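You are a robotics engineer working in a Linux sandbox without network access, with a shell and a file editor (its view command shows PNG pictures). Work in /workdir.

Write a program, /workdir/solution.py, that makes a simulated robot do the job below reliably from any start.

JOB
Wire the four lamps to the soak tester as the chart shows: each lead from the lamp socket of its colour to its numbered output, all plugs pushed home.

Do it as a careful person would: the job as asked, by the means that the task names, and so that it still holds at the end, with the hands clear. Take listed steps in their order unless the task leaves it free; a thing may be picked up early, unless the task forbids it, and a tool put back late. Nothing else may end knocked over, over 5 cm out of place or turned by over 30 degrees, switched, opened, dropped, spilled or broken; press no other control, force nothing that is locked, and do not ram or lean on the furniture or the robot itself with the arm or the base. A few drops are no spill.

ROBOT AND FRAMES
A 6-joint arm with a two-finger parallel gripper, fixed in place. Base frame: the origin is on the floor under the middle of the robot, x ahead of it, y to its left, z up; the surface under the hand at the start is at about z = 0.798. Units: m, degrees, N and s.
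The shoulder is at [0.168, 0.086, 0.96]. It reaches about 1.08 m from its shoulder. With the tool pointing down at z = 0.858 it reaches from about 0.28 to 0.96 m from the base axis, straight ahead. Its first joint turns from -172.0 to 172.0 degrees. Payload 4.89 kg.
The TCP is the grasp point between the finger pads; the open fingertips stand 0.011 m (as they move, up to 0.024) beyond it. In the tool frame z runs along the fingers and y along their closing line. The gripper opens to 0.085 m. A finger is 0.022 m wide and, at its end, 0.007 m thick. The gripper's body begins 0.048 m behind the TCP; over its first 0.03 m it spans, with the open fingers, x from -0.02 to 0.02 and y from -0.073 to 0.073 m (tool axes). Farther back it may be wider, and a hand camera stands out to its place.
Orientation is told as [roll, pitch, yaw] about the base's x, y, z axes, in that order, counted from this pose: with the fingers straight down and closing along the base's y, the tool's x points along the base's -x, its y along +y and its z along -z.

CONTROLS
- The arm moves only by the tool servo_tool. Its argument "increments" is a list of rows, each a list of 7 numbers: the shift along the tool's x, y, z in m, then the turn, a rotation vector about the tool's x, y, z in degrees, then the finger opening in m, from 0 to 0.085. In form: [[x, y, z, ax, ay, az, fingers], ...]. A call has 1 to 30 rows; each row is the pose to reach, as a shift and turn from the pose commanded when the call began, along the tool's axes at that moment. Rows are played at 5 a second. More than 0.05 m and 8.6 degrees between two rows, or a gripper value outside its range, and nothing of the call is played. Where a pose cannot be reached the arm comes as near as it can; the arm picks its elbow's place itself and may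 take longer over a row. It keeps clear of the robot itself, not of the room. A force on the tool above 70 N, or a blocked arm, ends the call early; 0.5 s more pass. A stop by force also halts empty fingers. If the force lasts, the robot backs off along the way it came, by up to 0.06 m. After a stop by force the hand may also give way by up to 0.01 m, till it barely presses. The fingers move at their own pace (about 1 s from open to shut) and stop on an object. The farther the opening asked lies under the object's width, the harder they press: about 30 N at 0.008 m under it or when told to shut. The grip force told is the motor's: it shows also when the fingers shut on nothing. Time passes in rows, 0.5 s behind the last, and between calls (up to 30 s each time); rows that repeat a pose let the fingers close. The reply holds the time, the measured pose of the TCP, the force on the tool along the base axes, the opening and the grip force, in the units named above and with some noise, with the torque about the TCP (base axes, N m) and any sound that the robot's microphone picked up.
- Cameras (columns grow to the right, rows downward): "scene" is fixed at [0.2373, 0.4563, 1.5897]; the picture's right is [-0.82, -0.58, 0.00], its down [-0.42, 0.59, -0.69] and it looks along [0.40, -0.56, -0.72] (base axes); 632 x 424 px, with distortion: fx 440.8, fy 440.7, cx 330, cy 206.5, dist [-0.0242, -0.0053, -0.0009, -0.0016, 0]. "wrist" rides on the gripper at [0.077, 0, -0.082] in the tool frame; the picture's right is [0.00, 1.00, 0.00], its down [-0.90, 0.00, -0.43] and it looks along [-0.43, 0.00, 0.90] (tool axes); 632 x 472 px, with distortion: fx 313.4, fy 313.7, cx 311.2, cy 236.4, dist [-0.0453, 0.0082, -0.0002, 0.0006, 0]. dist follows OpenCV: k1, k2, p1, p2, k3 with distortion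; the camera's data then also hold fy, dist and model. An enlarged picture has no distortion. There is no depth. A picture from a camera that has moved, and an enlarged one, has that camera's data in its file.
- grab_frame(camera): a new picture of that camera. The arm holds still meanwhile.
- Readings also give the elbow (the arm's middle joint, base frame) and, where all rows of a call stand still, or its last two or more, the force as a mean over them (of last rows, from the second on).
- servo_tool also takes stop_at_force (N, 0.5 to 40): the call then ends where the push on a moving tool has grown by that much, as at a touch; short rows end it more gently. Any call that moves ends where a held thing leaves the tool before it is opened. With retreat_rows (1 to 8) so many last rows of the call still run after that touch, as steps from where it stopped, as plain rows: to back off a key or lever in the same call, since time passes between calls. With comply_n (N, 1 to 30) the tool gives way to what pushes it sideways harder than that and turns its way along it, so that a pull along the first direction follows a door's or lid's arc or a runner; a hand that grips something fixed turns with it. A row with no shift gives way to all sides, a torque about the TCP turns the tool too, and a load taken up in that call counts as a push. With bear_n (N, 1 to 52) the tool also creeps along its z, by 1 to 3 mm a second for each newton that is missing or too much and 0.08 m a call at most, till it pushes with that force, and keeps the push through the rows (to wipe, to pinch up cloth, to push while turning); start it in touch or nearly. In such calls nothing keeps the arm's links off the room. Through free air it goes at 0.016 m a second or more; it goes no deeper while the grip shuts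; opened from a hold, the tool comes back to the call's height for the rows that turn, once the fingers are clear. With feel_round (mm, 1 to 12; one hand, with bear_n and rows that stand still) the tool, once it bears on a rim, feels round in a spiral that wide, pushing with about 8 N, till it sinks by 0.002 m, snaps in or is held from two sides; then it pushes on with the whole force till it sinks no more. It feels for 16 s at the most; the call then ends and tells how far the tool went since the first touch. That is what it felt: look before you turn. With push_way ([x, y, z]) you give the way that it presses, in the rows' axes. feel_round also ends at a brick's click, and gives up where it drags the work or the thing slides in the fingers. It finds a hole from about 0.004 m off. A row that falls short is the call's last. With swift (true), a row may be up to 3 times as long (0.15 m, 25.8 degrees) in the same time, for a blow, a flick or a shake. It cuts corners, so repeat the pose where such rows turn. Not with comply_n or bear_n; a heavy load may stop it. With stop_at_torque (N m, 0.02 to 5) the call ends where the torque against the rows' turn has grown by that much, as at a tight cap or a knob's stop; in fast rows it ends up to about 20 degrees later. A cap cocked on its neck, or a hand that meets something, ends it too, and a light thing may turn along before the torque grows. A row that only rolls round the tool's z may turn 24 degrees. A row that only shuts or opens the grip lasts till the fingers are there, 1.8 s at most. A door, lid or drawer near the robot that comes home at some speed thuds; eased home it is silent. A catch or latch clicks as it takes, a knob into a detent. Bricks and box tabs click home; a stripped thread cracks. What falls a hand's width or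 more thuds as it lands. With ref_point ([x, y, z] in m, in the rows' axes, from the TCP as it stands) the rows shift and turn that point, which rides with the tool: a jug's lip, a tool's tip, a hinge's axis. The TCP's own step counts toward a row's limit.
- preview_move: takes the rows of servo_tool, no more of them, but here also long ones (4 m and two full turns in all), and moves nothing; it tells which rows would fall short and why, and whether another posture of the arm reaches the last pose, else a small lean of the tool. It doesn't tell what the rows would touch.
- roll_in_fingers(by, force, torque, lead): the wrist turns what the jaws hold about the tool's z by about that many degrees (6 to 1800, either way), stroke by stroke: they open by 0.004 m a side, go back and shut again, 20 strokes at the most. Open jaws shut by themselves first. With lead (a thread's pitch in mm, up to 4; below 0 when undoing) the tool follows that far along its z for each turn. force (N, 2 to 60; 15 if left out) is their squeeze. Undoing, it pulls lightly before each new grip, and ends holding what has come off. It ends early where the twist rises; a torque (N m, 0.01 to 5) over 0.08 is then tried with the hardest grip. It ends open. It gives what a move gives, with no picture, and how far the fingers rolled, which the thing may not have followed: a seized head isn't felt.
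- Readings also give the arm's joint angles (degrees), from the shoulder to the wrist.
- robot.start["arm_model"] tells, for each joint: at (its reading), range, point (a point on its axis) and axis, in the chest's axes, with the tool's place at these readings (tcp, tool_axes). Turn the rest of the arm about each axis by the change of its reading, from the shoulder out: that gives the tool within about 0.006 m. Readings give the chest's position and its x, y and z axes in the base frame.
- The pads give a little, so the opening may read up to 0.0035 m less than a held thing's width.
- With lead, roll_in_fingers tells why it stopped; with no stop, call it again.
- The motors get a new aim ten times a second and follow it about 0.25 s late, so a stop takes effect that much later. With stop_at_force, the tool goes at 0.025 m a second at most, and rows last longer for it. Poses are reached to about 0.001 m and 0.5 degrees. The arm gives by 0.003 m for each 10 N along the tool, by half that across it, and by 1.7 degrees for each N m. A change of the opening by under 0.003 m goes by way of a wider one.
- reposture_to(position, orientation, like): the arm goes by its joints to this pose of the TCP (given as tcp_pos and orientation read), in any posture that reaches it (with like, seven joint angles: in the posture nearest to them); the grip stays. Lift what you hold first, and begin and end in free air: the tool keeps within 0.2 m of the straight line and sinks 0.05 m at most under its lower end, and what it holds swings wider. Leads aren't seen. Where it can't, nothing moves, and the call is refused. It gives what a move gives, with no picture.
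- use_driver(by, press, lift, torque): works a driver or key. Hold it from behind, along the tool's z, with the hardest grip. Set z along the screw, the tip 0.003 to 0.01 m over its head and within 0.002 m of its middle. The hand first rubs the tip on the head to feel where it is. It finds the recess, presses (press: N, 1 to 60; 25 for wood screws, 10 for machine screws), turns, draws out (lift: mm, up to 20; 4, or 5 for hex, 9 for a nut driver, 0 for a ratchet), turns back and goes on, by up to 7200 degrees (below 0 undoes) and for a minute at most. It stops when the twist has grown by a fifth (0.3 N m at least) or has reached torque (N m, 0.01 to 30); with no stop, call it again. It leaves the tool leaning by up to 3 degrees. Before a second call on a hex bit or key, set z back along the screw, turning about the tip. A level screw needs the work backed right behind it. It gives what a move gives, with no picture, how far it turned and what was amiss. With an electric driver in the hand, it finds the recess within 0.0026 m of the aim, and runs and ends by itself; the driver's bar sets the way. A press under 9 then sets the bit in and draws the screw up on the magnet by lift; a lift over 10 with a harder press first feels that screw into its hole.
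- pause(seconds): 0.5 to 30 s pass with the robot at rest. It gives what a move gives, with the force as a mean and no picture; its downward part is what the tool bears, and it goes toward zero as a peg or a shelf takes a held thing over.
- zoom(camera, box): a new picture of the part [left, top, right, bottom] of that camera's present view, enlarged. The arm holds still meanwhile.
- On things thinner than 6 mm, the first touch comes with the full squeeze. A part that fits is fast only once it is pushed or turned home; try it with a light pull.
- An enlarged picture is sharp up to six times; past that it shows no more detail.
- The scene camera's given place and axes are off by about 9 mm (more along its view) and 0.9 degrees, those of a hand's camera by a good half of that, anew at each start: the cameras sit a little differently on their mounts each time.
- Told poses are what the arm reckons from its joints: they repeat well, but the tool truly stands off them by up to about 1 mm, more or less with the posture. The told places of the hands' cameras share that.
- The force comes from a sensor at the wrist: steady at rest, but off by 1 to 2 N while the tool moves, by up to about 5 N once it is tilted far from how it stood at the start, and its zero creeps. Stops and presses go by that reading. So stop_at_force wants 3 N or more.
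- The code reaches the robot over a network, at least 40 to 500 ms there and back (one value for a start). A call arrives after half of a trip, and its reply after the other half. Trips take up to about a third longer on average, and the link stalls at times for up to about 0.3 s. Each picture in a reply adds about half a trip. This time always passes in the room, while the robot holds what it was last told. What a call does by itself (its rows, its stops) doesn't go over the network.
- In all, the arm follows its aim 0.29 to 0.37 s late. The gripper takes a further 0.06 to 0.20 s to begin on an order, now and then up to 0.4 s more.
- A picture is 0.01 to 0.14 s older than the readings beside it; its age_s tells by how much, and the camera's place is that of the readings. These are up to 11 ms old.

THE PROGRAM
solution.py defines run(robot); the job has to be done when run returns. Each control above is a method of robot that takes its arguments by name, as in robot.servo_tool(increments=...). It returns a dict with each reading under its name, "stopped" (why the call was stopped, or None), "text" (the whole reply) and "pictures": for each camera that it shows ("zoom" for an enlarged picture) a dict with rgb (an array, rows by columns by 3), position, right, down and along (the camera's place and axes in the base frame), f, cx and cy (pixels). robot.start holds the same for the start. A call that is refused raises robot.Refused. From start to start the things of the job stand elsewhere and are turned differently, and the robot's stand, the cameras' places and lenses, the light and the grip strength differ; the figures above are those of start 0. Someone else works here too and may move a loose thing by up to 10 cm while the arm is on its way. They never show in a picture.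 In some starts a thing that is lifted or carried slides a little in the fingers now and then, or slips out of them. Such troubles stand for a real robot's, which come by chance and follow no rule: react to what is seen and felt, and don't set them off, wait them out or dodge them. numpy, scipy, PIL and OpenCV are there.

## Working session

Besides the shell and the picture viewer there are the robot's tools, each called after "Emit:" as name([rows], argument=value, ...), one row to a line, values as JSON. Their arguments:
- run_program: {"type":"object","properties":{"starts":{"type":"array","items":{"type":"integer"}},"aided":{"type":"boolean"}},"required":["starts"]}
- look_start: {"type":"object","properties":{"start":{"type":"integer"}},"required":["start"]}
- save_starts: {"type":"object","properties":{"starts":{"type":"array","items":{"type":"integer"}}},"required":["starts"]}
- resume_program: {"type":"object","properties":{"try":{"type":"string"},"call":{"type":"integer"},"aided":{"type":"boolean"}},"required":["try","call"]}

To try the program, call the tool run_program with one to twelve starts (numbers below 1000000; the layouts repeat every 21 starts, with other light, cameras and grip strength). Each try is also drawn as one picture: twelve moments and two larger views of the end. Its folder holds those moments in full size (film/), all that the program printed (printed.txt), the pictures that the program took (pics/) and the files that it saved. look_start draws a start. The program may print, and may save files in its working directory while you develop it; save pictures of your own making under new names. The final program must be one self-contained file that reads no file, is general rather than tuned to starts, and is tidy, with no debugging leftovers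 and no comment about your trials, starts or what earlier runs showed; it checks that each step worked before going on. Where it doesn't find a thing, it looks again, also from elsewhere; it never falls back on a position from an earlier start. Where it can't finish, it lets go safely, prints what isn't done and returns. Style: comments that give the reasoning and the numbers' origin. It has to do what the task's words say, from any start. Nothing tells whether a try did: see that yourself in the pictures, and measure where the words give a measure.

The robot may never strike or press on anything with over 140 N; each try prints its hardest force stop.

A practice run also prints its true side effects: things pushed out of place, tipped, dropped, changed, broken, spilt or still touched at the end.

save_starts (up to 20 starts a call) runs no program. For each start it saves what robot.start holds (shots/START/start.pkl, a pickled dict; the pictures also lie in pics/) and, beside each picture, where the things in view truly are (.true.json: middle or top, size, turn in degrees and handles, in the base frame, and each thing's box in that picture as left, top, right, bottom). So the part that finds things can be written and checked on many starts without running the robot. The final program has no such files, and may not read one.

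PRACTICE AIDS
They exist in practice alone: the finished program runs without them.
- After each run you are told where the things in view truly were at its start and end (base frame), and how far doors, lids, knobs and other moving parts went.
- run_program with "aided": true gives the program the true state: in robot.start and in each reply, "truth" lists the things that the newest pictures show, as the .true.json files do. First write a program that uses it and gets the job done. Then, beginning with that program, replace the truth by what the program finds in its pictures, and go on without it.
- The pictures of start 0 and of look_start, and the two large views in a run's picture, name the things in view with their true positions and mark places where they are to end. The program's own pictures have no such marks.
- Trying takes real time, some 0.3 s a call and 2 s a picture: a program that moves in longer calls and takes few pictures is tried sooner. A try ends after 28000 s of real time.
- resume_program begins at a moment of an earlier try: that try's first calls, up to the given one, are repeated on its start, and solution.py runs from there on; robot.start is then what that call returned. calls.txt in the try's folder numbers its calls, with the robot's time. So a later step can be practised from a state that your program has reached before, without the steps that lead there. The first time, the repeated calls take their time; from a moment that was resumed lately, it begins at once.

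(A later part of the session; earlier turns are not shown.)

View /workdir/tmp/m.png

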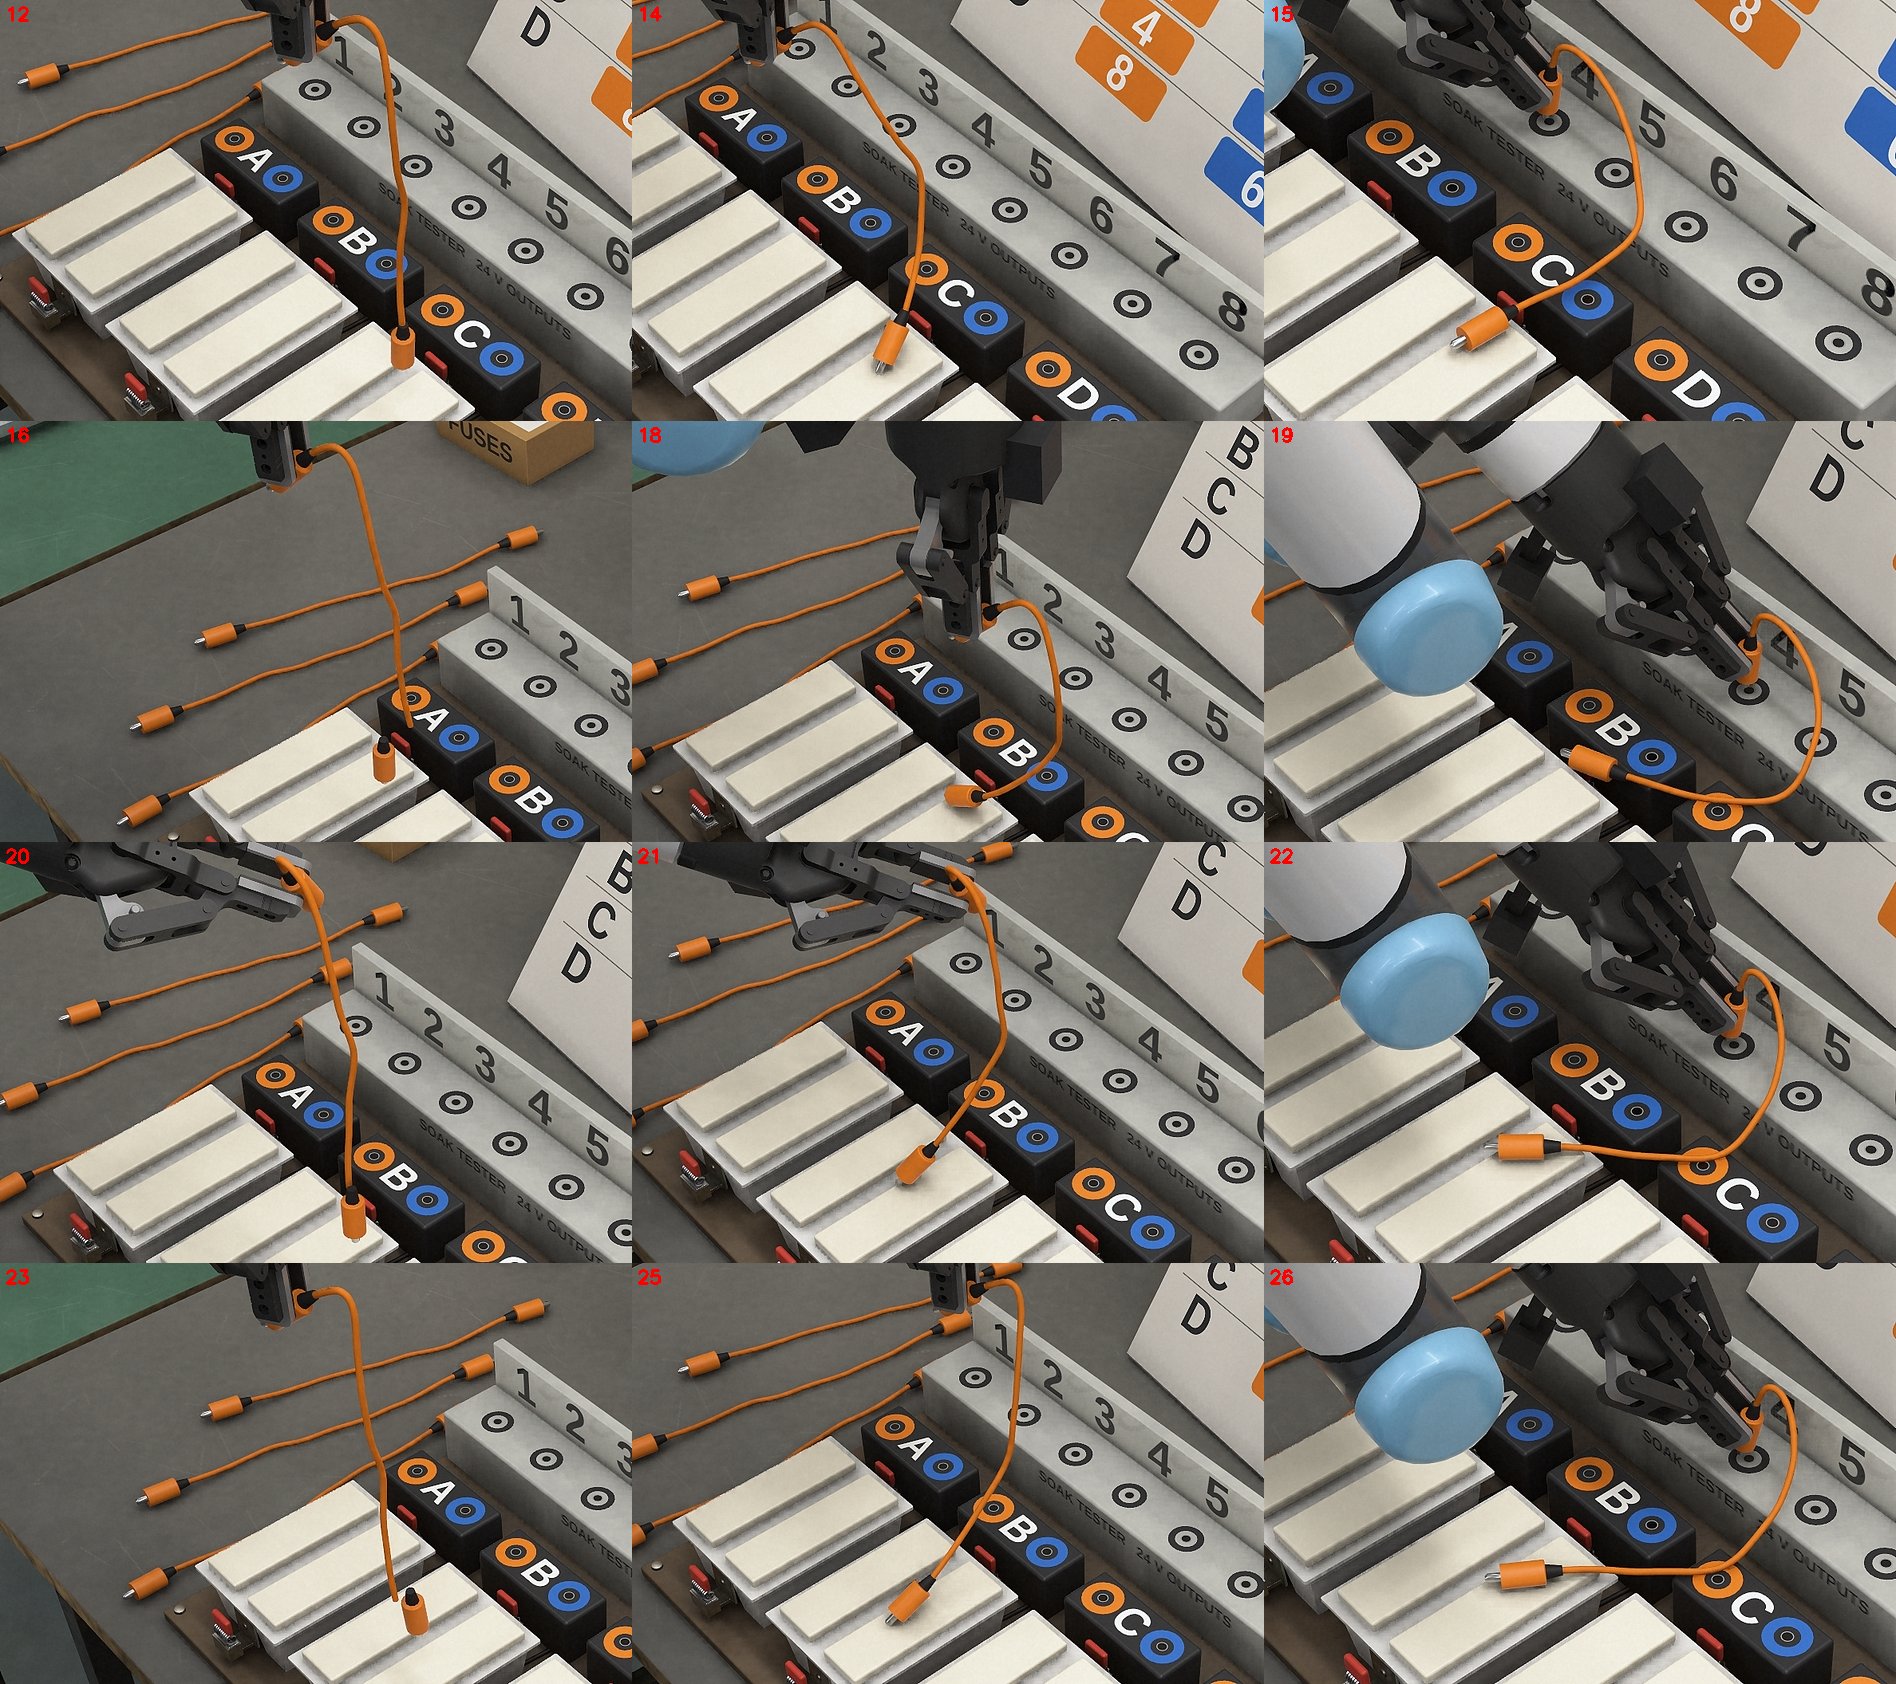

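```bash
cd /workdir && ls -la . src dev && cat src/a_head.py src/b_arm.py
```

```text
.:
total 108
drwxr-xr-x  9 agent agent  4096 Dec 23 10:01 .
drwxr-xr-x 22 root  root   4096 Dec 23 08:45 ..
drwxr-xr-x  2 agent agent  4096 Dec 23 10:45 dev
drwxr-xr-x  2 agent agent  4096 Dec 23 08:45 pics
drwxr-xr-x 15 agent agent  4096 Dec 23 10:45 runs
drwxr-xr-x 22 agent agent  4096 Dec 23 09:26 shots
-rw-r--r--  1 agent agent 71627 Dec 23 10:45 solution.py
drwxr-xr-x  2 agent agent  4096 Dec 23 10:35 src
drwxr-xr-x  3 agent agent  4096 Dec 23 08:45 start0
drwxr-xr-x  2 agent agent  4096 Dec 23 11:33 tmp

dev:
total 68
drwxr-xr-x 2 agent agent 4096 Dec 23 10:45 .
drwxr-xr-x 9 agent agent 4096 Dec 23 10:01 ..
-rw-r--r-- 1 agent agent 4903 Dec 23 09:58 base.py
-rwxr-xr-x 1 agent agent  220 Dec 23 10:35 build.sh
-rw-r--r-- 1 agent agent  111 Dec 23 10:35 conf.py
-rw-r--r-- 1 agent agent 2433 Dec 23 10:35 debug.py
-rw-r--r-- 1 agent agent 1269 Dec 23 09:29 e1.py
-rw-r--r-- 1 agent agent 1058 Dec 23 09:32 e2.py
-rw-r--r-- 1 agent agent 1823 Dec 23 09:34 e3.py
-rw-r--r-- 1 agent agent 2730 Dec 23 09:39 e4.py
-rw-r--r-- 1 agent agent 2841 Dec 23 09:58 e5.py
-rw-r--r-- 1 agent agent 4868 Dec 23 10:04 e6.py
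-rw-r--r-- 1 agent agent 2520 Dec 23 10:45 e7.py
-rw-r--r-- 1 agent agent 1392 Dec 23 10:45 lib.py
-rw-r--r-- 1 agent agent  858 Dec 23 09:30 mont.py

src:
total 88
drwxr-xr-x 2 agent agent  4096 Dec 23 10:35 .
drwxr-xr-x 9 agent agent  4096 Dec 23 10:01 ..
-rw-r--r-- 1 agent agent  3129 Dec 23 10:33 a_head.py
-rw-r--r-- 1 agent agent  9341 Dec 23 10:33 b_arm.py
-rw-r--r-- 1 agent agent 13957 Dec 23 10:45 c_view.py
-rw-r--r-- 1 agent agent 10558 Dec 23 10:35 d_plug.py
-rw-r--r-- 1 agent agent  3954 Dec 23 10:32 e_chart.py
-rw-r--r-- 1 agent agent  8257 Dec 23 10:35 f_plan.py
-rw-r--r-- 1 agent agent 17367 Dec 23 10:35 g_job.py
"""Wire four lamps to the soak tester as the chart shows."""

import functools

import cv2
import numpy as np
from scipy.ndimage import gaussian_filter1d, map_coordinates
from scipy.optimize import least_squares, linear_sum_assignment
from scipy.spatial.transform import Rotation

UP = np.array([0.0, 0.0, 1.0])
TOOL_DOWN = np.diag([-1.0, 1.0, -1.0])  # tool axes at orientation [0, 0, 0]

# The plug, measured in enlarged pictures: a coloured cylinder with the pin at
# its front and a black sleeve at its back.  Its "centre" is the cylinder's.
PLUG_R, PLUG_HALF, PIN, SLEEVE = 0.0075, 0.013, 0.010, 0.010
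CORD_R, CORD_LENGTH = 0.002, 0.255

# The fixture, triangulated from hand-camera pictures.  Its frame has the origin
# amid the row of lamp sockets, in their face; x runs to the tester, y along the
# row towards lamp A and output 1.  Where it stands is found anew in every run.
PITCH = 0.06
COLUMN_Y = 0.21 - PITCH * np.arange(8)
SOCKETS = np.array([[0.0, y, 0.0] for y in COLUMN_Y]
                   + [[0.08, y, 0.0048] for y in COLUMN_Y])
RING_R = [0.0149] * 8 + [0.0125] * 8
TABLE_Z, RIM_Z, STRIP_Z = -0.0561, 0.003, 0.011
LAMP_Y = (0.18, 0.06, -0.06, -0.18)
STRIP_Y = [y + side for y in LAMP_Y for side in (0.025, -0.025)]
# Its solid parts as boxes: x from, to; y from, to; top.
SOLIDS = np.array(
    [[-2.0, 2.0, -2.0, 2.0, TABLE_Z],                                # table
     [-0.215, 0.115, -0.252, 0.252, -0.045],                         # base board
     [0.055, 0.110, -0.247, 0.247, 0.0048],                          # tester
     [0.108, 0.116, -0.247, 0.247, 0.047]]                           # its number plate
    + [[-0.185, -0.045, y - 0.0515, y + 0.0515, RIM_Z] for y in LAMP_Y]
    + [[-0.180, -0.050, y - 0.0175, y + 0.0175, STRIP_Z] for y in STRIP_Y]
    + [[-0.018, 0.018, y - 0.049, y + 0.049, 0.0] for y in LAMP_Y]   # socket boxes
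    + [[-0.207, -0.022, y - 0.016, y + 0.016, 0.0] for y in LAMP_Y])  # lamp clamps

# The fingertips stand this far beyond the TCP at openings under 0.035 m.
TIP_Z, FINGER_HALF = 0.0237, 0.011


class Trouble(Exception):
    """A step did not work out; the caller looks again and retries."""


# ---------------------------------------------------------------- geometry

def unit(v):
    v = np.asarray(v, float)
    return v / np.linalg.norm(v, axis=-1, keepdims=True)


def turn(rotation_vector):
    """Rotation matrix of a rotation vector in degrees."""
    return Rotation.from_rotvec(np.asarray(rotation_vector, float), degrees=True).as_matrix()


def turn_of(matrix):
    return Rotation.from_matrix(matrix).as_rotvec(degrees=True)


def turn_onto(a, b):
    """The smallest rotation that takes direction a to direction b."""
    axis = np.cross(a, b)
    size = np.linalg.norm(axis)
    return turn(axis / max(size, 1e-12) * np.degrees(np.arctan2(size, a @ b)))


def level(v):
    return unit([v[0], v[1], 0.0])


def segment_distance(points, a, b):
    """Distance of points from the segment a-b."""
    t = np.clip((points - a) @ (b - a) / max((b - a) @ (b - a), 1e-12), 0, 1)
    return np.linalg.norm(points - a - t[..., None] * (b - a), axis=-1)


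# ---------------------------------------------------------------- the arm

class Kinematics:
    """The arm's model, used to see beforehand whether a move can be made."""

    def __init__(self, start):
        model = start["arm_model"]
        self.used = [i for i, axis in enumerate(model["axis"]) if np.any(axis)]
        chest, axes = np.array(start["chest position"]), np.array(start["chest axes"])
        self.at = np.array(model["at"])[self.used]
        self.low, self.high = np.array(model["range"])[self.used].T
        self.points = chest + np.array(model["point"])[self.used] @ axes
        self.axes = unit(np.array(model["axis"])[self.used] @ axes)
        self.tcp = chest + np.array(model["tcp"]) @ axes
        self.tool = Rotation.from_matrix((np.array(model["tool_axes"]) @ axes).T).as_matrix()

    def forward(self, q):
        """TCP, tool axes, and each joint's point and axis at joint angles q."""
        rot, shift = np.eye(3), np.zeros(3)
        points, axes = np.empty((6, 3)), np.empty((6, 3))
        for i, step in enumerate(turn(self.axes * (q - self.at)[:, None])):
            points[i], axes[i] = rot @ self.points[i] + shift, rot @ self.axes[i]
            rot = rot @ step
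            shift = points[i] - rot @ self.points[i]
        return rot @ self.tcp + shift, rot @ self.tool, points, axes

    def follow(self, q, position, rot):
        """Joint angles for a pose, reached from q; None if it is too near a limit."""
        q = np.array(q, float)
        for _ in range(40):
            p, r, points, axes = self.forward(q)
            error = np.r_[position - p, np.radians(turn_of(rot @ r.T))]
            if np.abs(error).max() < 5e-4:
                return q if self.margin(q) > 0 else None
            jacobian = np.vstack([np.cross(axes, p - points).T, axes.T])
            step = jacobian.T @ np.linalg.solve(jacobian @ jacobian.T + 1e-4 * np.eye(6), error)
            q += np.degrees(step) * min(1.0, 0.4 / np.abs(step).max())
        return None

    def margin(self, q):
        """Degrees to spare.  The model is good to 6 mm only, so the elbow stays
        18 degrees bent; the wrist stays 20 degrees off its singular posture."""
        return min((q - self.low).min() - 6, (self.high - q).min() - 6,
                   q[2] - 18, q[4] - 20, 160 - q[4])

    def solve(self, position, rot):
        """Joint angles for a pose in the posture of the start, whatever the way there."""
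        wrist = position - 0.24 * rot[:, 2] - self.points[0]
        bearing = np.degrees(np.arctan2(wrist[1], wrist[0]) - np.arcsin(
            min(0.9, 0.134 / np.hypot(wrist[0], wrist[1]))))  # 0.134: the wrist's side offset
        q = np.array([bearing, 20.0, 90.0, 110.0, 90.0, 0.0])
        _, r, _, axes = self.forward(q)
        twist = turn_of(turn_onto(rot[:, 2], r[:, 2]) @ rot @ r.T) @ axes[5]
        for spin in (twist, twist - 360 * np.sign(twist)):
            q[5] = spin
            found = self.follow(q, position, rot) if abs(spin) < 230 else None
            if found is not None:
                return found
        return None

    def balls(self, q):
        """Balls (x, y, z, radius) round the forearm's end and the wrist joints."""
        _, _, points, axes = self.forward(q)
        elbow, first, second, third = points[2:]
        centres = [first + 0.3 * (elbow - first), first, first + 0.2 * (first - second),
                   (first + second) / 2, second, second + 0.2 * (second - third),
                   (second + third) / 2, third, third - 0.02 * axes[5], third + 0.05 * axes[5]]
        return np.c_[centres, np.full(len(centres), 0.052)]


@functools.lru_cache
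def hand_balls(opening):
    """Balls (x, y, z, radius) in tool axes that fill the hand and its camera,
    after the given finger sizes and pictures of the linkage."""
    half = opening / 2
    balls = [[0, 0, -0.095, 0.042], [0, 0, -0.13, 0.042], [0, 0, -0.16, 0.042],
             [0, 0, -0.07, 0.026], [-0.04, 0, -0.115, 0.018],
             [0.082, 0, -0.093, 0.021], [0.055, 0, -0.11, 0.015]]
    for side in (-1, 1):
        for x in (-0.009, 0.0, 0.009):
            balls += [[x, side * (half + y), TIP_Z - 0.002, 0.002] for y in (0.002, 0.005)]
            balls += [[x * 0.8, side * (half + 0.004), TIP_Z - z, 0.004] for z in (0.009, 0.018)]
        for x in (-0.006, 0.006):
            balls += [[x, side * (half + 0.006), -0.004, 0.006],
                      [x, side * (half + 0.011), -0.019, 0.008],
                      [x, side * (half + 0.025), -0.028, 0.008],
                      [x * 2, side * (half / 2 + 0.012), -0.042, 0.009]]
        balls += [[0, side * (half * 0.75 + 0.034), -0.041, 0.01],
                  [0, side * (half * 0.5 + 0.044), -0.055, 0.01],
                  [0, side * (half * 0.2 + 0.056), -0.07, 0.011],
                  [0, side * 0.044, -0.078, 0.012]]
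    return np.array(balls, float)


class Arm:
    """Moves the tool.  Rows count from the commanded pose, so that is kept here."""

    ROW_M, ROW_DEG, ROWS = 0.049, 8.4, 30  # just under servo_tool's limits

    def __init__(self, robot):
        self.robot = robot
        self.model = Kinematics(robot.start)
        self.take(robot.start)
        self.aim_p, self.aim_r = self.p, self.r
        self.opening = min(robot.start["width"], 0.085)

    def take(self, reply):
        self.p = np.array(reply["tcp_pos"])
        self.r = Rotation.from_euler("xyz", reply["orientation"], degrees=True).as_matrix() @ TOOL_DOWN
        self.q = np.array(reply["joint angles"])[self.model.used]
        self.force = np.array(reply.get("mean force", reply["contact_force"]))
        self.width = reply["width"]
        self.stopped = reply["stopped"]

    def play(self, poses, **options):
        """Run the poses as rows; False if the robot ended them early."""
        while poses:
            rows = []
            for p, r in poses[:self.ROWS]:
                spin = turn_of(self.aim_r.T @ r)
                if rows and np.linalg.norm(spin) > 150:  # rotation vectors wrap at 180
                    break
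                rows.append([*map(float, self.aim_r.T @ (p - self.aim_p)), *map(float, spin),
                             float(self.opening)])
            reply = self.robot.servo_tool(increments=rows, **options)
            self.take(reply)
            if self.stopped or "out of reach" in reply["text"]:
                self.aim_p, self.aim_r = self.p, self.r
                self.stopped = self.stopped or "out of reach"
                return False
            self.aim_p, self.aim_r = poses[len(rows) - 1]
            poses = poses[len(rows):]
        return True

    def rows(self, stations, point=np.zeros(3), step=ROW_M, start=None):
        """Poses that take a point of the tool along straight lines.  A station is
        (place, tool axes) or (place, tool axes, step)."""
        last_p, last_r = start or (self.aim_p, self.aim_r)
        poses = []
        for station in stations:
            place, rot = station[:2]
            origin, spin = last_p + last_r @ point, turn_of(last_r.T @ rot)
            angle = np.linalg.norm(spin)
            length = np.linalg.norm(place - origin) + np.radians(angle) * np.linalg.norm(point)
            count = int(np.ceil(max(length / (station[2:] or [step])[0], angle / self.ROW_DEG, 1e-6)))
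            for t in np.arange(1, count + 1) / count:
                r = last_r @ turn(spin * t)
                poses.append((origin + (place - origin) * t - r @ point, r))
            last_p, last_r = poses[-1]
        return poses

    def joints_along(self, poses, q=None):
        """The joint angles at each pose, or None if the arm cannot follow them."""
        q, found = self.q if q is None else q, []
        for p, r in poses:
            q = self.model.follow(q, p, r)
            if q is None:
                return None
            found.append(q)
        return found

    def move(self, stations, point=np.zeros(3), step=ROW_M, rest=0):
        poses = self.rows(stations, point, step)
        if not self.play(poses + poses[-1:] * rest):
            raise Trouble(f"a move ended early: {self.stopped}")

    def shift(self, offset, step=ROW_M, rest=0):
        self.move([(self.aim_p + offset, self.aim_r)], step=step, rest=rest)

    def grip(self, opening):
        self.opening = opening
        self.play([(self.aim_p, self.aim_r)])

    def swing(self, p, r, start=None, q=None):
        """Stations to a pose.  They turn the tool the way the joints allow, which
        may be the long way round, and bow in where the line leaves the reach."""
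        from_p, from_r = start or (self.aim_p, self.aim_r)
        q = self.q if q is None else q
        goal = self.model.solve(p, r)
        if goal is None:
            return None
        options = [[(p, r)]]
        middle = [self.model.forward(q + (goal - q) * t)[:2] for t in (0.25, 0.5, 0.75)]
        options.append([(from_p + (p - from_p) * t, m[1]) for t, m in zip((0.25, 0.5, 0.75), middle)]
                       + [(p, r)])
        options.append([(np.maximum(m[0], [-9, -9, min(from_p[2], p[2])]), m[1]) for m in middle]
                       + [(p, r)])
        for stations in options:
            if self.joints_along(self.rows(stations, start=(from_p, from_r)), q) is not None:
                return stations
        return None
```

```bash
cd /workdir && cat src/c_view.py src/d_plug.py
```

```text
# ---------------------------------------------------------------- pictures

def colour_cast(picture):
    """A camera's tint, from the greys that make up most of the room."""
    pixels = cv2.GaussianBlur(np.asarray(picture["rgb"], np.float32), (0, 0), 1.5).reshape(-1, 3)
    grey = pixels.mean(1)
    plain = (grey > 70) & (pixels.max(1) < 245) & (np.ptp(pixels, axis=1) < 0.25 * grey)
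    return np.median(pixels[plain] / grey[plain, None], axis=0) if plain.any() else np.ones(3)


class View:
    """A picture with its camera, in the base frame."""

    def __init__(self, picture, cast=np.ones(3), mount_error=np.zeros(6)):
        self.rgb = (np.asarray(picture["rgb"]) / cast).astype(np.float32)
        self.told_p = np.array(picture["position"], float)
        self.told_r = Rotation.from_matrix(
            np.c_[picture["right"], picture["down"], picture["along"]]).as_matrix()
        self.f = np.array([picture["f"], picture.get("fy") or picture["f"]], float)
        self.centre = np.array([picture["cx"], picture["cy"]], float)
        self.dist = np.array(picture.get("dist", np.zeros(5)), float)
        self.size = np.array(self.rgb.shape[1::-1])
        self.maps = {}
        self.correct(mount_error)

    def correct(self, mount_error):
        """Apply the camera's shift (m) and turn (degrees) on its mount."""
        self.p = self.told_p + self.told_r @ mount_error[:3]
        self.r = self.told_r @ turn(mount_error[3:])

    def project(self, points):
        local = (np.asarray(points) - self.p) @ self.r
        # Points behind or far beside the camera are kept outside the picture.
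        x, y = np.moveaxis(np.clip(local[..., :2] / np.maximum(local[..., 2:], 1e-6), -1.8, 1.8), -1, 0)
        k1, k2, p1, p2, k3 = self.dist
        r2 = x * x + y * y
        gain = 1 + r2 * (k1 + r2 * (k2 + r2 * k3))
        return self.centre + self.f * np.stack([x * gain + 2 * p1 * x * y + p2 * (r2 + 2 * x * x),
                                                y * gain + p1 * (r2 + 2 * y * y) + 2 * p2 * x * y], -1)

    def rays(self, pixels):
        flat = (np.asarray(pixels, float).reshape(-1, 1, 2) - self.centre) / self.f
        flat = cv2.undistortPoints(flat, np.eye(3), self.dist).reshape(-1, 2)
        return unit(np.c_[flat, np.ones(len(flat))]) @ self.r.T

    def scale(self, point):
        """Pixels per metre at a point."""
        return self.f[0] / max((point - self.p) @ self.r[:, 2], 1e-3)

    def shows(self, points, border=3):
        pixels = self.project(points)
        return np.all((pixels > border) & (pixels < self.size - border), axis=-1)

    def map(self, name):
        """'grey' is the brightness.  'orange' and 'blue' tell how pure that colour
        is, whatever the light: about 0.4 on the leads, under 0.1 on the bench."""
        if name not in self.maps:
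            red, green, blue = np.moveaxis(cv2.GaussianBlur(self.rgb, (0, 0), 0.6), -1, 0)
            light = np.minimum(red + green + blue + 25, 450)  # capped, for whitish highlights
            if name == "grey":
                self.maps[name] = (red + green + blue) / 3
            elif name == "orange":  # the second term rules out the clamps' red
                self.maps[name] = np.minimum(red - blue, 5 * (green - blue)) / light
            else:
                self.maps[name] = (blue - red) / light
        return self.maps[name]

    def mask(self, colour, strictness=1.0):
        return (self.map(colour) > strictness * PURE[colour]).astype(np.uint8)

    def read(self, name, pixels, outside=np.nan):
        return map_coordinates(self.map(name), [pixels[..., 1], pixels[..., 0]], order=1, cval=outside)

    def sample(self, name, points, outside=np.nan):
        return self.read(name, self.project(points), outside)


PURE = {"orange": 0.24, "blue": 0.21}  # about half-way between a lead and its background
COLOURS = ("orange", "blue")  # of the lamp sockets, alternating from lamp A on


class Camera:
    """The hand camera."""

    def __init__(self, robot, arm):
        self.robot, self.arm = robot, arm
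        picture = robot.start["pictures"]["wrist"]
        self.cast, self.mount_error = colour_cast(picture), np.zeros(6)
        self.lens = View(picture)  # moved into tool axes, it tells where things will appear
        self.lens.told_p, self.lens.told_r = arm.r.T @ (self.lens.p - arm.p), arm.r.T @ self.lens.r
        self.lens.correct(self.mount_error)

    def look(self):
        return View(self.robot.grab_frame(camera="wrist")["pictures"]["wrist"], self.cast, self.mount_error)

    def zoom(self, point, radius):
        """An enlarged picture that shows at least this far round a point."""
        self.lens.correct(self.mount_error)
        local, size = self.arm.r.T @ (point - self.arm.p), self.lens.size
        share = np.clip(2 * radius * self.lens.scale(local) / size[1], 1 / 6, 1)  # sharp up to six times
        corner = np.clip(self.lens.project(local) - share * size / 2, 0, (1 - share) * size)
        reply = self.robot.zoom(camera="wrist", box=[int(v) for v in (*corner, *(corner + share * size))])
        return View(reply["pictures"]["zoom"], self.cast, self.mount_error)

    def pose_for(self, target, heading, slant, distance):
        """The tool pose that looks at a target along a heading, `slant` degrees off the
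        vertical.  It appears 15 degrees above the picture's middle, clear of the fingers."""
        side = np.cross(UP, heading)
        rot = turn(side * (10.5 - slant)) @ np.c_[heading, side, UP] @ TOOL_DOWN
        eye = target + distance * turn(-side * slant) @ UP
        return eye - rot @ self.lens.p, rot


def falling_edge(profiles, offsets):
    """Where each profile falls most steeply, and by how much it falls there."""
    slope = -gaussian_filter1d(profiles, 2.0, axis=-1, order=1, mode="nearest")
    index = np.arange(slope.shape[-1])
    near = np.abs(index - slope.argmax(-1)[..., None]) <= 6
    weight = np.clip(slope - 0.5 * slope.max(-1, keepdims=True), 0, None) * near
    return (weight * offsets).sum(-1) / (weight.sum(-1) + 1e-12), (slope * near).sum(-1)


# ---------------------------------------------------------------- the fixture

class Fixture:
    """The lamp board's place: its origin and its turn about the vertical."""

    def __init__(self, pose):
        self.pose = np.array(pose, float)  # x, y, z, degrees
        self.r = turn(UP * self.pose[3])
        self.x, self.y = self.r[:, 0], self.r[:, 1]
        self.sockets = self.at(SOCKETS)

    def at(self, local):
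        return self.pose[:3] + np.asarray(local, float) @ self.r.T

    def local(self, points):
        return (np.asarray(points) - self.pose[:3]) @ self.r

    def heading(self, degrees):
        return self.r @ turn(UP * degrees)[:, 0]

    def height(self, points):
        """Height of the table or fixture under the points."""
        x, y, _ = np.moveaxis(self.local(points)[..., None, :], -1, 0)
        over = (x > SOLIDS[:, 0]) & (x < SOLIDS[:, 1]) & (y > SOLIDS[:, 2]) & (y < SOLIDS[:, 3])
        return self.pose[2] + np.where(over, SOLIDS[:, 4], TABLE_Z).max(-1)

    def distance(self, points):
        """Distance of the points from table and fixture, below 0 inside."""
        x, y, z = np.moveaxis(self.local(points)[..., None, :], -1, 0)
        out = np.stack([np.maximum(SOLIDS[:, 0] - x, x - SOLIDS[:, 1]),
                        np.maximum(SOLIDS[:, 2] - y, y - SOLIDS[:, 3]), z - SOLIDS[:, 4]])
        return (np.linalg.norm(np.maximum(out, 0), axis=0) + np.minimum(out.max(0), 0)).min(-1)

    def resting_place(self, origin, ray, radius):
        """Where on a ray a round thing of this radius would lie."""
        far = (self.pose[2] + TABLE_Z + radius - origin[2]) / min(ray[2], -0.2)
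        points = origin + np.linspace(0.3, 1, 150)[:, None] * far * ray
        down = points[:, 2] - radius <= self.height(points)
        return points[down.argmax() if down.any() else -1]


CIRCLE = np.array([[np.cos(a), np.sin(a), 0] for a in np.arange(48) * np.pi / 24])


def ring_profile(view, index, points):
    """A reading that is high on socket ring `index` and about 0.4 lower round it."""
    if index < 8:
        return view.sample(COLOURS[index % 2], points)
    return -0.4 * np.log(view.sample("grey", points) + 10)


def find_ring(view, index, guess, search):
    """The centre of a socket's ring near the guess and in the plane of the guess,
    or None.  A third of the ring may be hidden."""
    radius = RING_R[index]
    grid = np.linspace(-search, search, 2 * int(search / 0.0015) + 3)
    tries = guess + np.array([[x, y, 0] for x in grid for y in grid])
    step = (ring_profile(view, index, tries[:, None] + CIRCLE[::2] * (radius - 0.002))
            - ring_profile(view, index, tries[:, None] + CIRCLE[::2] * (radius + 0.002)))
    centre = tries[np.clip(np.nan_to_num(step), -0.2, 0.2).mean(1).argmax()]
    offsets = np.linspace(-0.0025, 0.0025, 31)
    for _ in range(2):
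        profiles = ring_profile(view, index, centre + CIRCLE[:, None] * (radius + offsets)[:, None])
        edge, fall = falling_edge(np.nan_to_num(profiles), offsets)
        good = (fall > 0.08) & np.isfinite(profiles).all(1)
        design = np.c_[CIRCLE[:, :2], np.ones(len(CIRCLE))]
        for limit in (0.0015, 0.0008, 0.0005):
            if good.sum() < 30:
                return None
            fit = np.linalg.lstsq(design[good], edge[good], rcond=None)[0]
            good &= np.abs(edge - design @ fit) < limit
        centre = centre + [fit[0], fit[1], 0]
    return centre if good.sum() >= 30 and abs(fit[2]) < 0.0012 else None


def ring_spots(view, colour, height):
    """Where patches the size of a lamp socket's ring lie, taken to be at this height."""
    spots = [np.full(3, np.inf)]
    for strictness in (1.0, 0.7, 0.45):  # glare and blur make some rings pale
        _, _, stats, centres = cv2.connectedComponentsWithStats(view.mask(colour, strictness))
        for (_, _, width, tall, pixels), ray in zip(stats[1:], view.rays(centres)[1:]):
            place = view.p + ray * (height - view.p[2]) / min(ray[2], -0.1)
            area = pixels / view.scale(place) ** 2 * (ray @ view.r[:, 2]) / max(-ray[2], 0.1)
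            # A ring's face measures 5.3 square centimetres.
            if (2.5e-4 < area < 12e-4 and pixels > 0.35 * width * tall
                    and np.linalg.norm(spots - place, axis=1).min() > 0.012):
                spots.append(place)
    return np.array(spots[1:]).reshape(-1, 3)


def find_fixture(view, height):
    """Look for the row of eight coloured rings in a picture.  Gives the fixture
    and how many rings agree.  `height` needs to be right to about 5 cm only."""
    spots = [ring_spots(view, colour, height) for colour in COLOURS]
    best = (0, 0.0, None)
    for orange in spots[0]:
        for blue in spots[1]:
            gap = np.linalg.norm(orange - blue)
            if not 0.8 * PITCH < gap < 1.2 * PITCH:
                continue
            for first, second in [(i, i + s) for i in (0, 2, 4, 6) for s in (1, -1) if i + s >= 0]:
                columns, places = [first, second], [orange, blue]
                for column in sorted(set(range(8)) - {first, second}, key=lambda c: abs(c - first)):
                    slope, start = np.polyfit(columns, places, 1)
                    miss = np.linalg.norm(spots[column % 2] - start - slope * column, axis=1)
                    if miss.min() < 0.011:
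                        columns.append(column)
                        places.append(spots[column % 2][miss.argmin()])
                if len(columns) < max(4, best[0]):
                    continue
                # The pitch as it appears tells the true height of the row.
                slope, start = np.polyfit(columns, places, 1)
                origin = view.p + (start + 3.5 * slope - view.p) * PITCH / np.linalg.norm(slope)
                fixture = Fixture([*origin, np.degrees(np.arctan2(slope[0], -slope[1]))])
                # The pale tester, not the dark board, must lie 8 cm behind the row.
                between = np.array([[x, y + 0.03, 0.0048] for x in (0.075, 0.085) for y in COLUMN_Y[1:]])
                pale = np.mean(view.sample("grey", fixture.at(between), 0.0)
                               - view.sample("grey", fixture.at(between * [0.45, 1, 0]), 0.0))
                if (len(columns), pale) > best[:2] and pale > 15:
                    best = (len(columns), pale, fixture)
    return best[2], best[0]


def calibrate(views, fixture, mount_error):
    """Fit the fixture's place and the hand camera's mounting error to the socket
    rings in pictures from several sides.  Also gives the misfit in pixels."""
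    fit = None
    for search in (0.012, 0.003):
        seen = []
        for view in views:
            view.correct(mount_error)
            rings = [(i, find_ring(view, i, fixture.sockets[i], search)) for i in range(16)]
            rings = [(i, view.project(ring)) for i, ring in rings if ring is not None]
            if len(rings) >= 4:
                seen.append((view, [i for i, _ in rings], np.array([pixel for _, pixel in rings])))
        if len(seen) < min(3, len(views)):
            raise Trouble("too few socket rings in view")

        def misfit(x):
            sockets = Fixture(x[:4]).sockets
            parts = [0.2 * x[4:] / [0.005, 0.005, 0.005, 0.6, 0.6, 0.6]]  # the stated mounting errors
            for view, which, pixels in seen:
                view.correct(x[4:])
                parts.append((view.project(sockets[which]) - pixels).ravel())
            return np.concatenate(parts)

        fit = least_squares(misfit, np.r_[fixture.pose, mount_error], loss="soft_l1", f_scale=0.4,
                            x_scale=[1e-3] * 3 + [0.2] + [1e-3] * 3 + [0.2] * 3)
        fixture, mount_error = Fixture(fit.x[:4]), fit.x[4:]
    for view in views:
        view.correct(mount_error)
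    return fixture, mount_error, float(np.median(np.abs(fit.fun[6:])))


# ---------------------------------------------------------------- plugs in pictures

class Plug:
    """A plug's centre and the direction of its pin; `support` is the share of
    its outline that a picture confirmed."""

    def __init__(self, centre, pin, support=0.0):
        self.centre, self.pin, self.support = np.array(centre, float), unit(pin), support

    def along(self, distance):
        return self.centre + self.pin * distance

    @property
    def tip(self):
        return self.along(PLUG_HALF + PIN)

    def seen_from(self, p, r):
        """The plug in the axes of a frame."""
        return Plug(r.T @ (self.centre - p), r.T @ self.pin, self.support)

    def placed(self, p, r):
        return Plug(p + r @ self.centre, r @ self.pin, self.support)


def outline(plug, eye):
    """Points on the outline of the plug's coloured part as seen from the eye, a
    direction along the outline and one out of it at each, and the part they are on."""
    sight = eye - plug.centre
    axial = sight @ plug.pin
    near = unit(sight - axial * plug.pin)
    side = np.cross(plug.pin, near)
    graze = np.arccos(min(0.9, PLUG_R / (sight @ near)))
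    points, tangents, outward, parts = [], [], [], []
    for part, sign in enumerate((-1, 1)):
        out = near * np.cos(graze) + sign * side * np.sin(graze)
        for s in np.linspace(-0.85, 0.85, 16) * PLUG_HALF:
            points.append(plug.along(s) + PLUG_R * out)
            tangents.append(plug.pin), outward.append(out), parts.append(part)
    # At an end that faces the eye the far rim is the outline, less what the pin or
    # sleeve hides; at the other end it is the near rim.
    for part, sign, hidden in ((2, 1, 0.0036), (3, -1, 0.0054)):
        facing = sign * axial > PLUG_HALF
        for lateral in np.linspace(-0.88, 0.88, 14):
            if not facing or abs(lateral) * PLUG_R > hidden:
                depth = np.sqrt(1 - lateral ** 2) * (-1 if facing else 1)
                points.append(plug.along(sign * PLUG_HALF) + PLUG_R * (near * depth + side * lateral))
                tangents.append(side * depth - near * lateral)
                outward.append(sign * plug.pin + 0.3 * (near * depth + side * lateral))
                parts.append(part)
    return np.array(points), np.array(tangents), np.array(outward), np.array(parts)


def fit_plug(views, colour, plug, reach=0.003, slack=(0.006, 12.0)):
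    """Move a guess of the plug until its outline lies on the colour's edges in the
    pictures.  `reach` is how far edges are sought; `slack` (m, degrees) is the doubt
    in the guess, which holds what the pictures cannot tell."""
    first = plug
    sideways = unit(np.cross(plug.pin, np.eye(3)[np.abs(plug.pin).argmin()]))
    tilts = np.array([sideways, np.cross(plug.pin, sideways)])
    x, support = np.zeros(5), 0.0
    for span in np.geomspace(reach, 0.0007, 6):
        plug = Plug(first.centre + x[:3], first.pin + x[3:] @ tilts)
        design, errors, found, scatter = [], [], [], []
        for view in views:
            points, tangents, outward, parts = outline(plug, view.p)
            pixels, scale = view.project(points), view.scale(plug.centre)
            normals = unit(view.project(points + 1e-4 * tangents) - pixels)[:, ::-1] * [1, -1]
            normals *= np.sign(((view.project(points + 1e-4 * outward) - pixels) * normals).sum(1))[:, None]
            offsets = np.linspace(-1, 1, 31) * max(span * scale, 3.0)
            profiles = view.read(colour, pixels[:, None] + normals[:, None] * offsets[:, None])
            edge, fall = falling_edge(np.nan_to_num(profiles), offsets)
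            good = (fall > 0.1) & np.isfinite(profiles).all(1) & (profiles[:, :16].max(1) > PURE[colour])
            lever = (points - plug.centre) @ plug.pin
            moves = [np.tile(axis, (len(points), 1)) for axis in np.eye(3)] + [np.outer(lever, t) for t in tilts]
            rates = np.array([((view.project(points + 1e-4 * m) - pixels) * normals).sum(1) / 1e-4 for m in moves]).T
            noise = 0.5 + 6e-5 * scale  # pixels: the grain, and the plug's rounded edges
            design.append(rates[good] / noise), errors.append(edge[good] / noise)
            scatter.append(np.full(good.sum(), max(1.0, 0.3 * span * scale / noise)))
            close = good & (np.abs(edge) < 2 * noise)
            found.append([close[parts == part].mean() for part in range(4)])
        design, errors, scatter = np.vstack(design), np.concatenate(errors), np.concatenate(scatter)
        prior = np.diag(1 / np.array([slack[0]] * 3 + [np.radians(slack[1])] * 2))
        step = np.zeros(5)
        for _ in range(4):
            weight = 1 / np.sqrt(1 + ((errors - design @ step) / scatter) ** 2) / scatter
            step = np.linalg.lstsq(np.vstack([design * weight[:, None], prior]),
                                   np.r_[errors * weight, -prior @ x], rcond=None)[0]
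        x = x + step
        support = float(np.mean(found))
    return Plug(first.centre + x[:3], first.pin + x[3:] @ tilts, support)


def likeness(view, colour, centres, pins):
    """How much the picture looks like a plug at each centre and pin direction:
    colour on the body and none beside it, a dark sleeve, then the cord.  1 is best."""
    side = unit(np.cross(pins, view.p - centres) + 1e-9)

    def spots(places):
        s, t = np.array(places).T[:, None, :, None] * 1e-3
        return centres[:, None] + pins[:, None] * s + side[:, None] * t

    def coloured(places):
        return np.clip(view.sample(colour, spots(places), 0.0) / PURE[colour] * 2 - 1.5, 0, 1)

    body = [(s, t) for s in (-10, -5, 0, 5, 10) for t in (-5.5, 0, 5.5)]
    beside = [(s, t) for s in (-9, 0, 9) for t in (-10, 10)] + [(19, -5), (19, 5), (20, 0)]
    sleeve = [(-19, 0), (-21, 0)]
    dark = view.sample("grey", spots(sleeve), 255.0).mean(1) / (view.sample("grey", spots(body), 0.0).mean(1) + 1)
    cord = coloured([(-28, t) for t in (-3, -1.5, 0, 1.5, 3)]).max(1)
    return (0.6 * coloured(body).mean(1) - 0.5 * coloured(beside).mean(1) - 0.15 * coloured(sleeve).mean(1)
            + 0.3 * np.clip((0.8 - dark) / 0.3, 0, 1) + 0.1 * cord)


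PIN_TRIES = np.array([[np.cos(a) * np.cos(dip), np.sin(a) * np.cos(dip), -np.sin(dip)]
                      for dip, count in ((0, 36), (0.5, 24), (1.0, 16), (1.4, 6), (-0.5, 16))
                      for a in np.arange(count) * 2 * np.pi / count])


def thick_spots(view, colour):
    """The middles of coloured patches thicker than a cord, and their half-widths."""
    depth = cv2.distanceTransform(view.mask(colour), cv2.DIST_L2, cv2.DIST_MASK_PRECISE)
    peaks = (depth >= cv2.dilate(depth, np.ones((7, 7))) - 0.5) & (depth >= 3.0)
    count, labels, _, centres = cv2.connectedComponentsWithStats(peaks.astype(np.uint8))
    return [(centres[i], float(depth[labels == i].max())) for i in range(1, count)]


def plug_at(view, colour, guesses):
    """The plug that best explains the picture near one of the guessed centres, or None."""
    centres = np.repeat(guesses, len(PIN_TRIES), axis=0)
    pins = np.tile(PIN_TRIES, (len(guesses), 1))
    pin = pins[(likeness(view, colour, centres, pins) - 0.06 * np.abs(pins[:, 2])).argmax()]
    centres = np.array([c + pin * s for c in guesses for s in np.linspace(-0.006, 0.006, 7)])
    centres, pins = np.repeat(centres, len(PIN_TRIES), axis=0), np.tile(PIN_TRIES, (len(centres), 1))
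    scores = likeness(view, colour, centres, pins) - 0.06 * np.abs(pins[:, 2])
    if scores.max() < 0.5:
        return None
    plug = fit_plug([view], colour, Plug(centres[scores.argmax()], pins[scores.argmax()]))
    alike = likeness(view, colour, plug.centre[None], plug.pin[None])[0]
    return plug if plug.support > 0.5 and alike > 0.62 else None


def in_line(view, ray, plugs):
    return any(np.linalg.norm(np.cross(plug.centre - view.p, ray)) < 0.012 for plug in plugs)


def find_plugs(view, colour, fixture, known=()):
    """The plugs of a colour that lie on or near the table and the fixture, but for the known ones."""
    plugs = []
    for pixel, half_width in sorted(thick_spots(view, colour), key=lambda spot: -spot[1]):
        ray = view.rays(pixel)[0]
        rest = fixture.resting_place(view.p, ray, PLUG_R)
        ratio = half_width / (PLUG_R * view.scale(rest))
        if not 0.68 < ratio < 1.6 or in_line(view, ray, [*plugs, *known]):
            continue
        # One that looks too large for that place is nearer, held up by its cord.
        guesses = [rest] + [view.p + (rest - view.p) / ratio] * int(ratio > 1.15)
        plug = plug_at(view, colour, np.array(guesses))
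        if plug is not None:
            plugs.append(plug)
    return plugs


def settle(plug, view, fixture):
    """One picture tells a plug's height poorly.  If it is about to be lying flat on the
    surface under it, slide it along the line of sight until it does."""
    ray = unit(plug.centre - view.p)
    centre = fixture.resting_place(view.p, ray, PLUG_R)
    surface = fixture.height(centre)
    centre = view.p + ray * (surface + PLUG_R - view.p[2]) / ray[2]
    pin = unit(plug.pin - ray * plug.pin[2] / ray[2])
    distance = np.linalg.norm(centre - view.p)
    doubt = 1.2 / (2 * PLUG_R * view.scale(centre))  # a little over a pixel of the plug's width
    flat = np.all(fixture.height([centre + 0.006 * pin, centre - 0.008 * pin]) == surface)
    if flat and np.linalg.norm(centre - plug.centre) < 0.0015 + doubt * distance and abs(plug.pin[2]) < 0.14 + 4 * doubt:
        return Plug(centre, pin, plug.support)
    return plug


def cord_points(view, fixture, plugs, colours=COLOURS):
    """Points of all that is coloured but these plugs, taken to be cords lying flat."""
    mask = np.max([view.mask(colour, 0.8) for colour in colours], axis=0)
    for plug in plugs:
        hull = cv2.convexHull(view.project(outline(plug, view.p)[0]).round().astype(np.int32))
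        cv2.fillPoly(mask, [hull], 0)
        cv2.polylines(mask, [hull], True, 0, int(4 + 0.003 * view.scale(plug.centre)))
    step = max(1, int(0.001 * view.scale(view.p + 0.2 * view.r[:, 2])))
    pixels = np.argwhere(mask[::step, ::step])[:, ::-1] * step
    if not len(pixels):
        return np.zeros((0, 3))
    rays = view.rays(pixels)
    rays = rays[rays[:, 2] < -0.3]
    points = np.zeros_like(rays)
    for surface in fixture.pose[2] + np.array([TABLE_Z, RIM_Z, STRIP_Z]):  # the highest hit counts
        hits = view.p + rays * (surface + CORD_R - view.p[2]) / rays[:, 2:]
        lands = fixture.height(hits) > surface - 0.004
        points[lands] = hits[lands]
    return points
```

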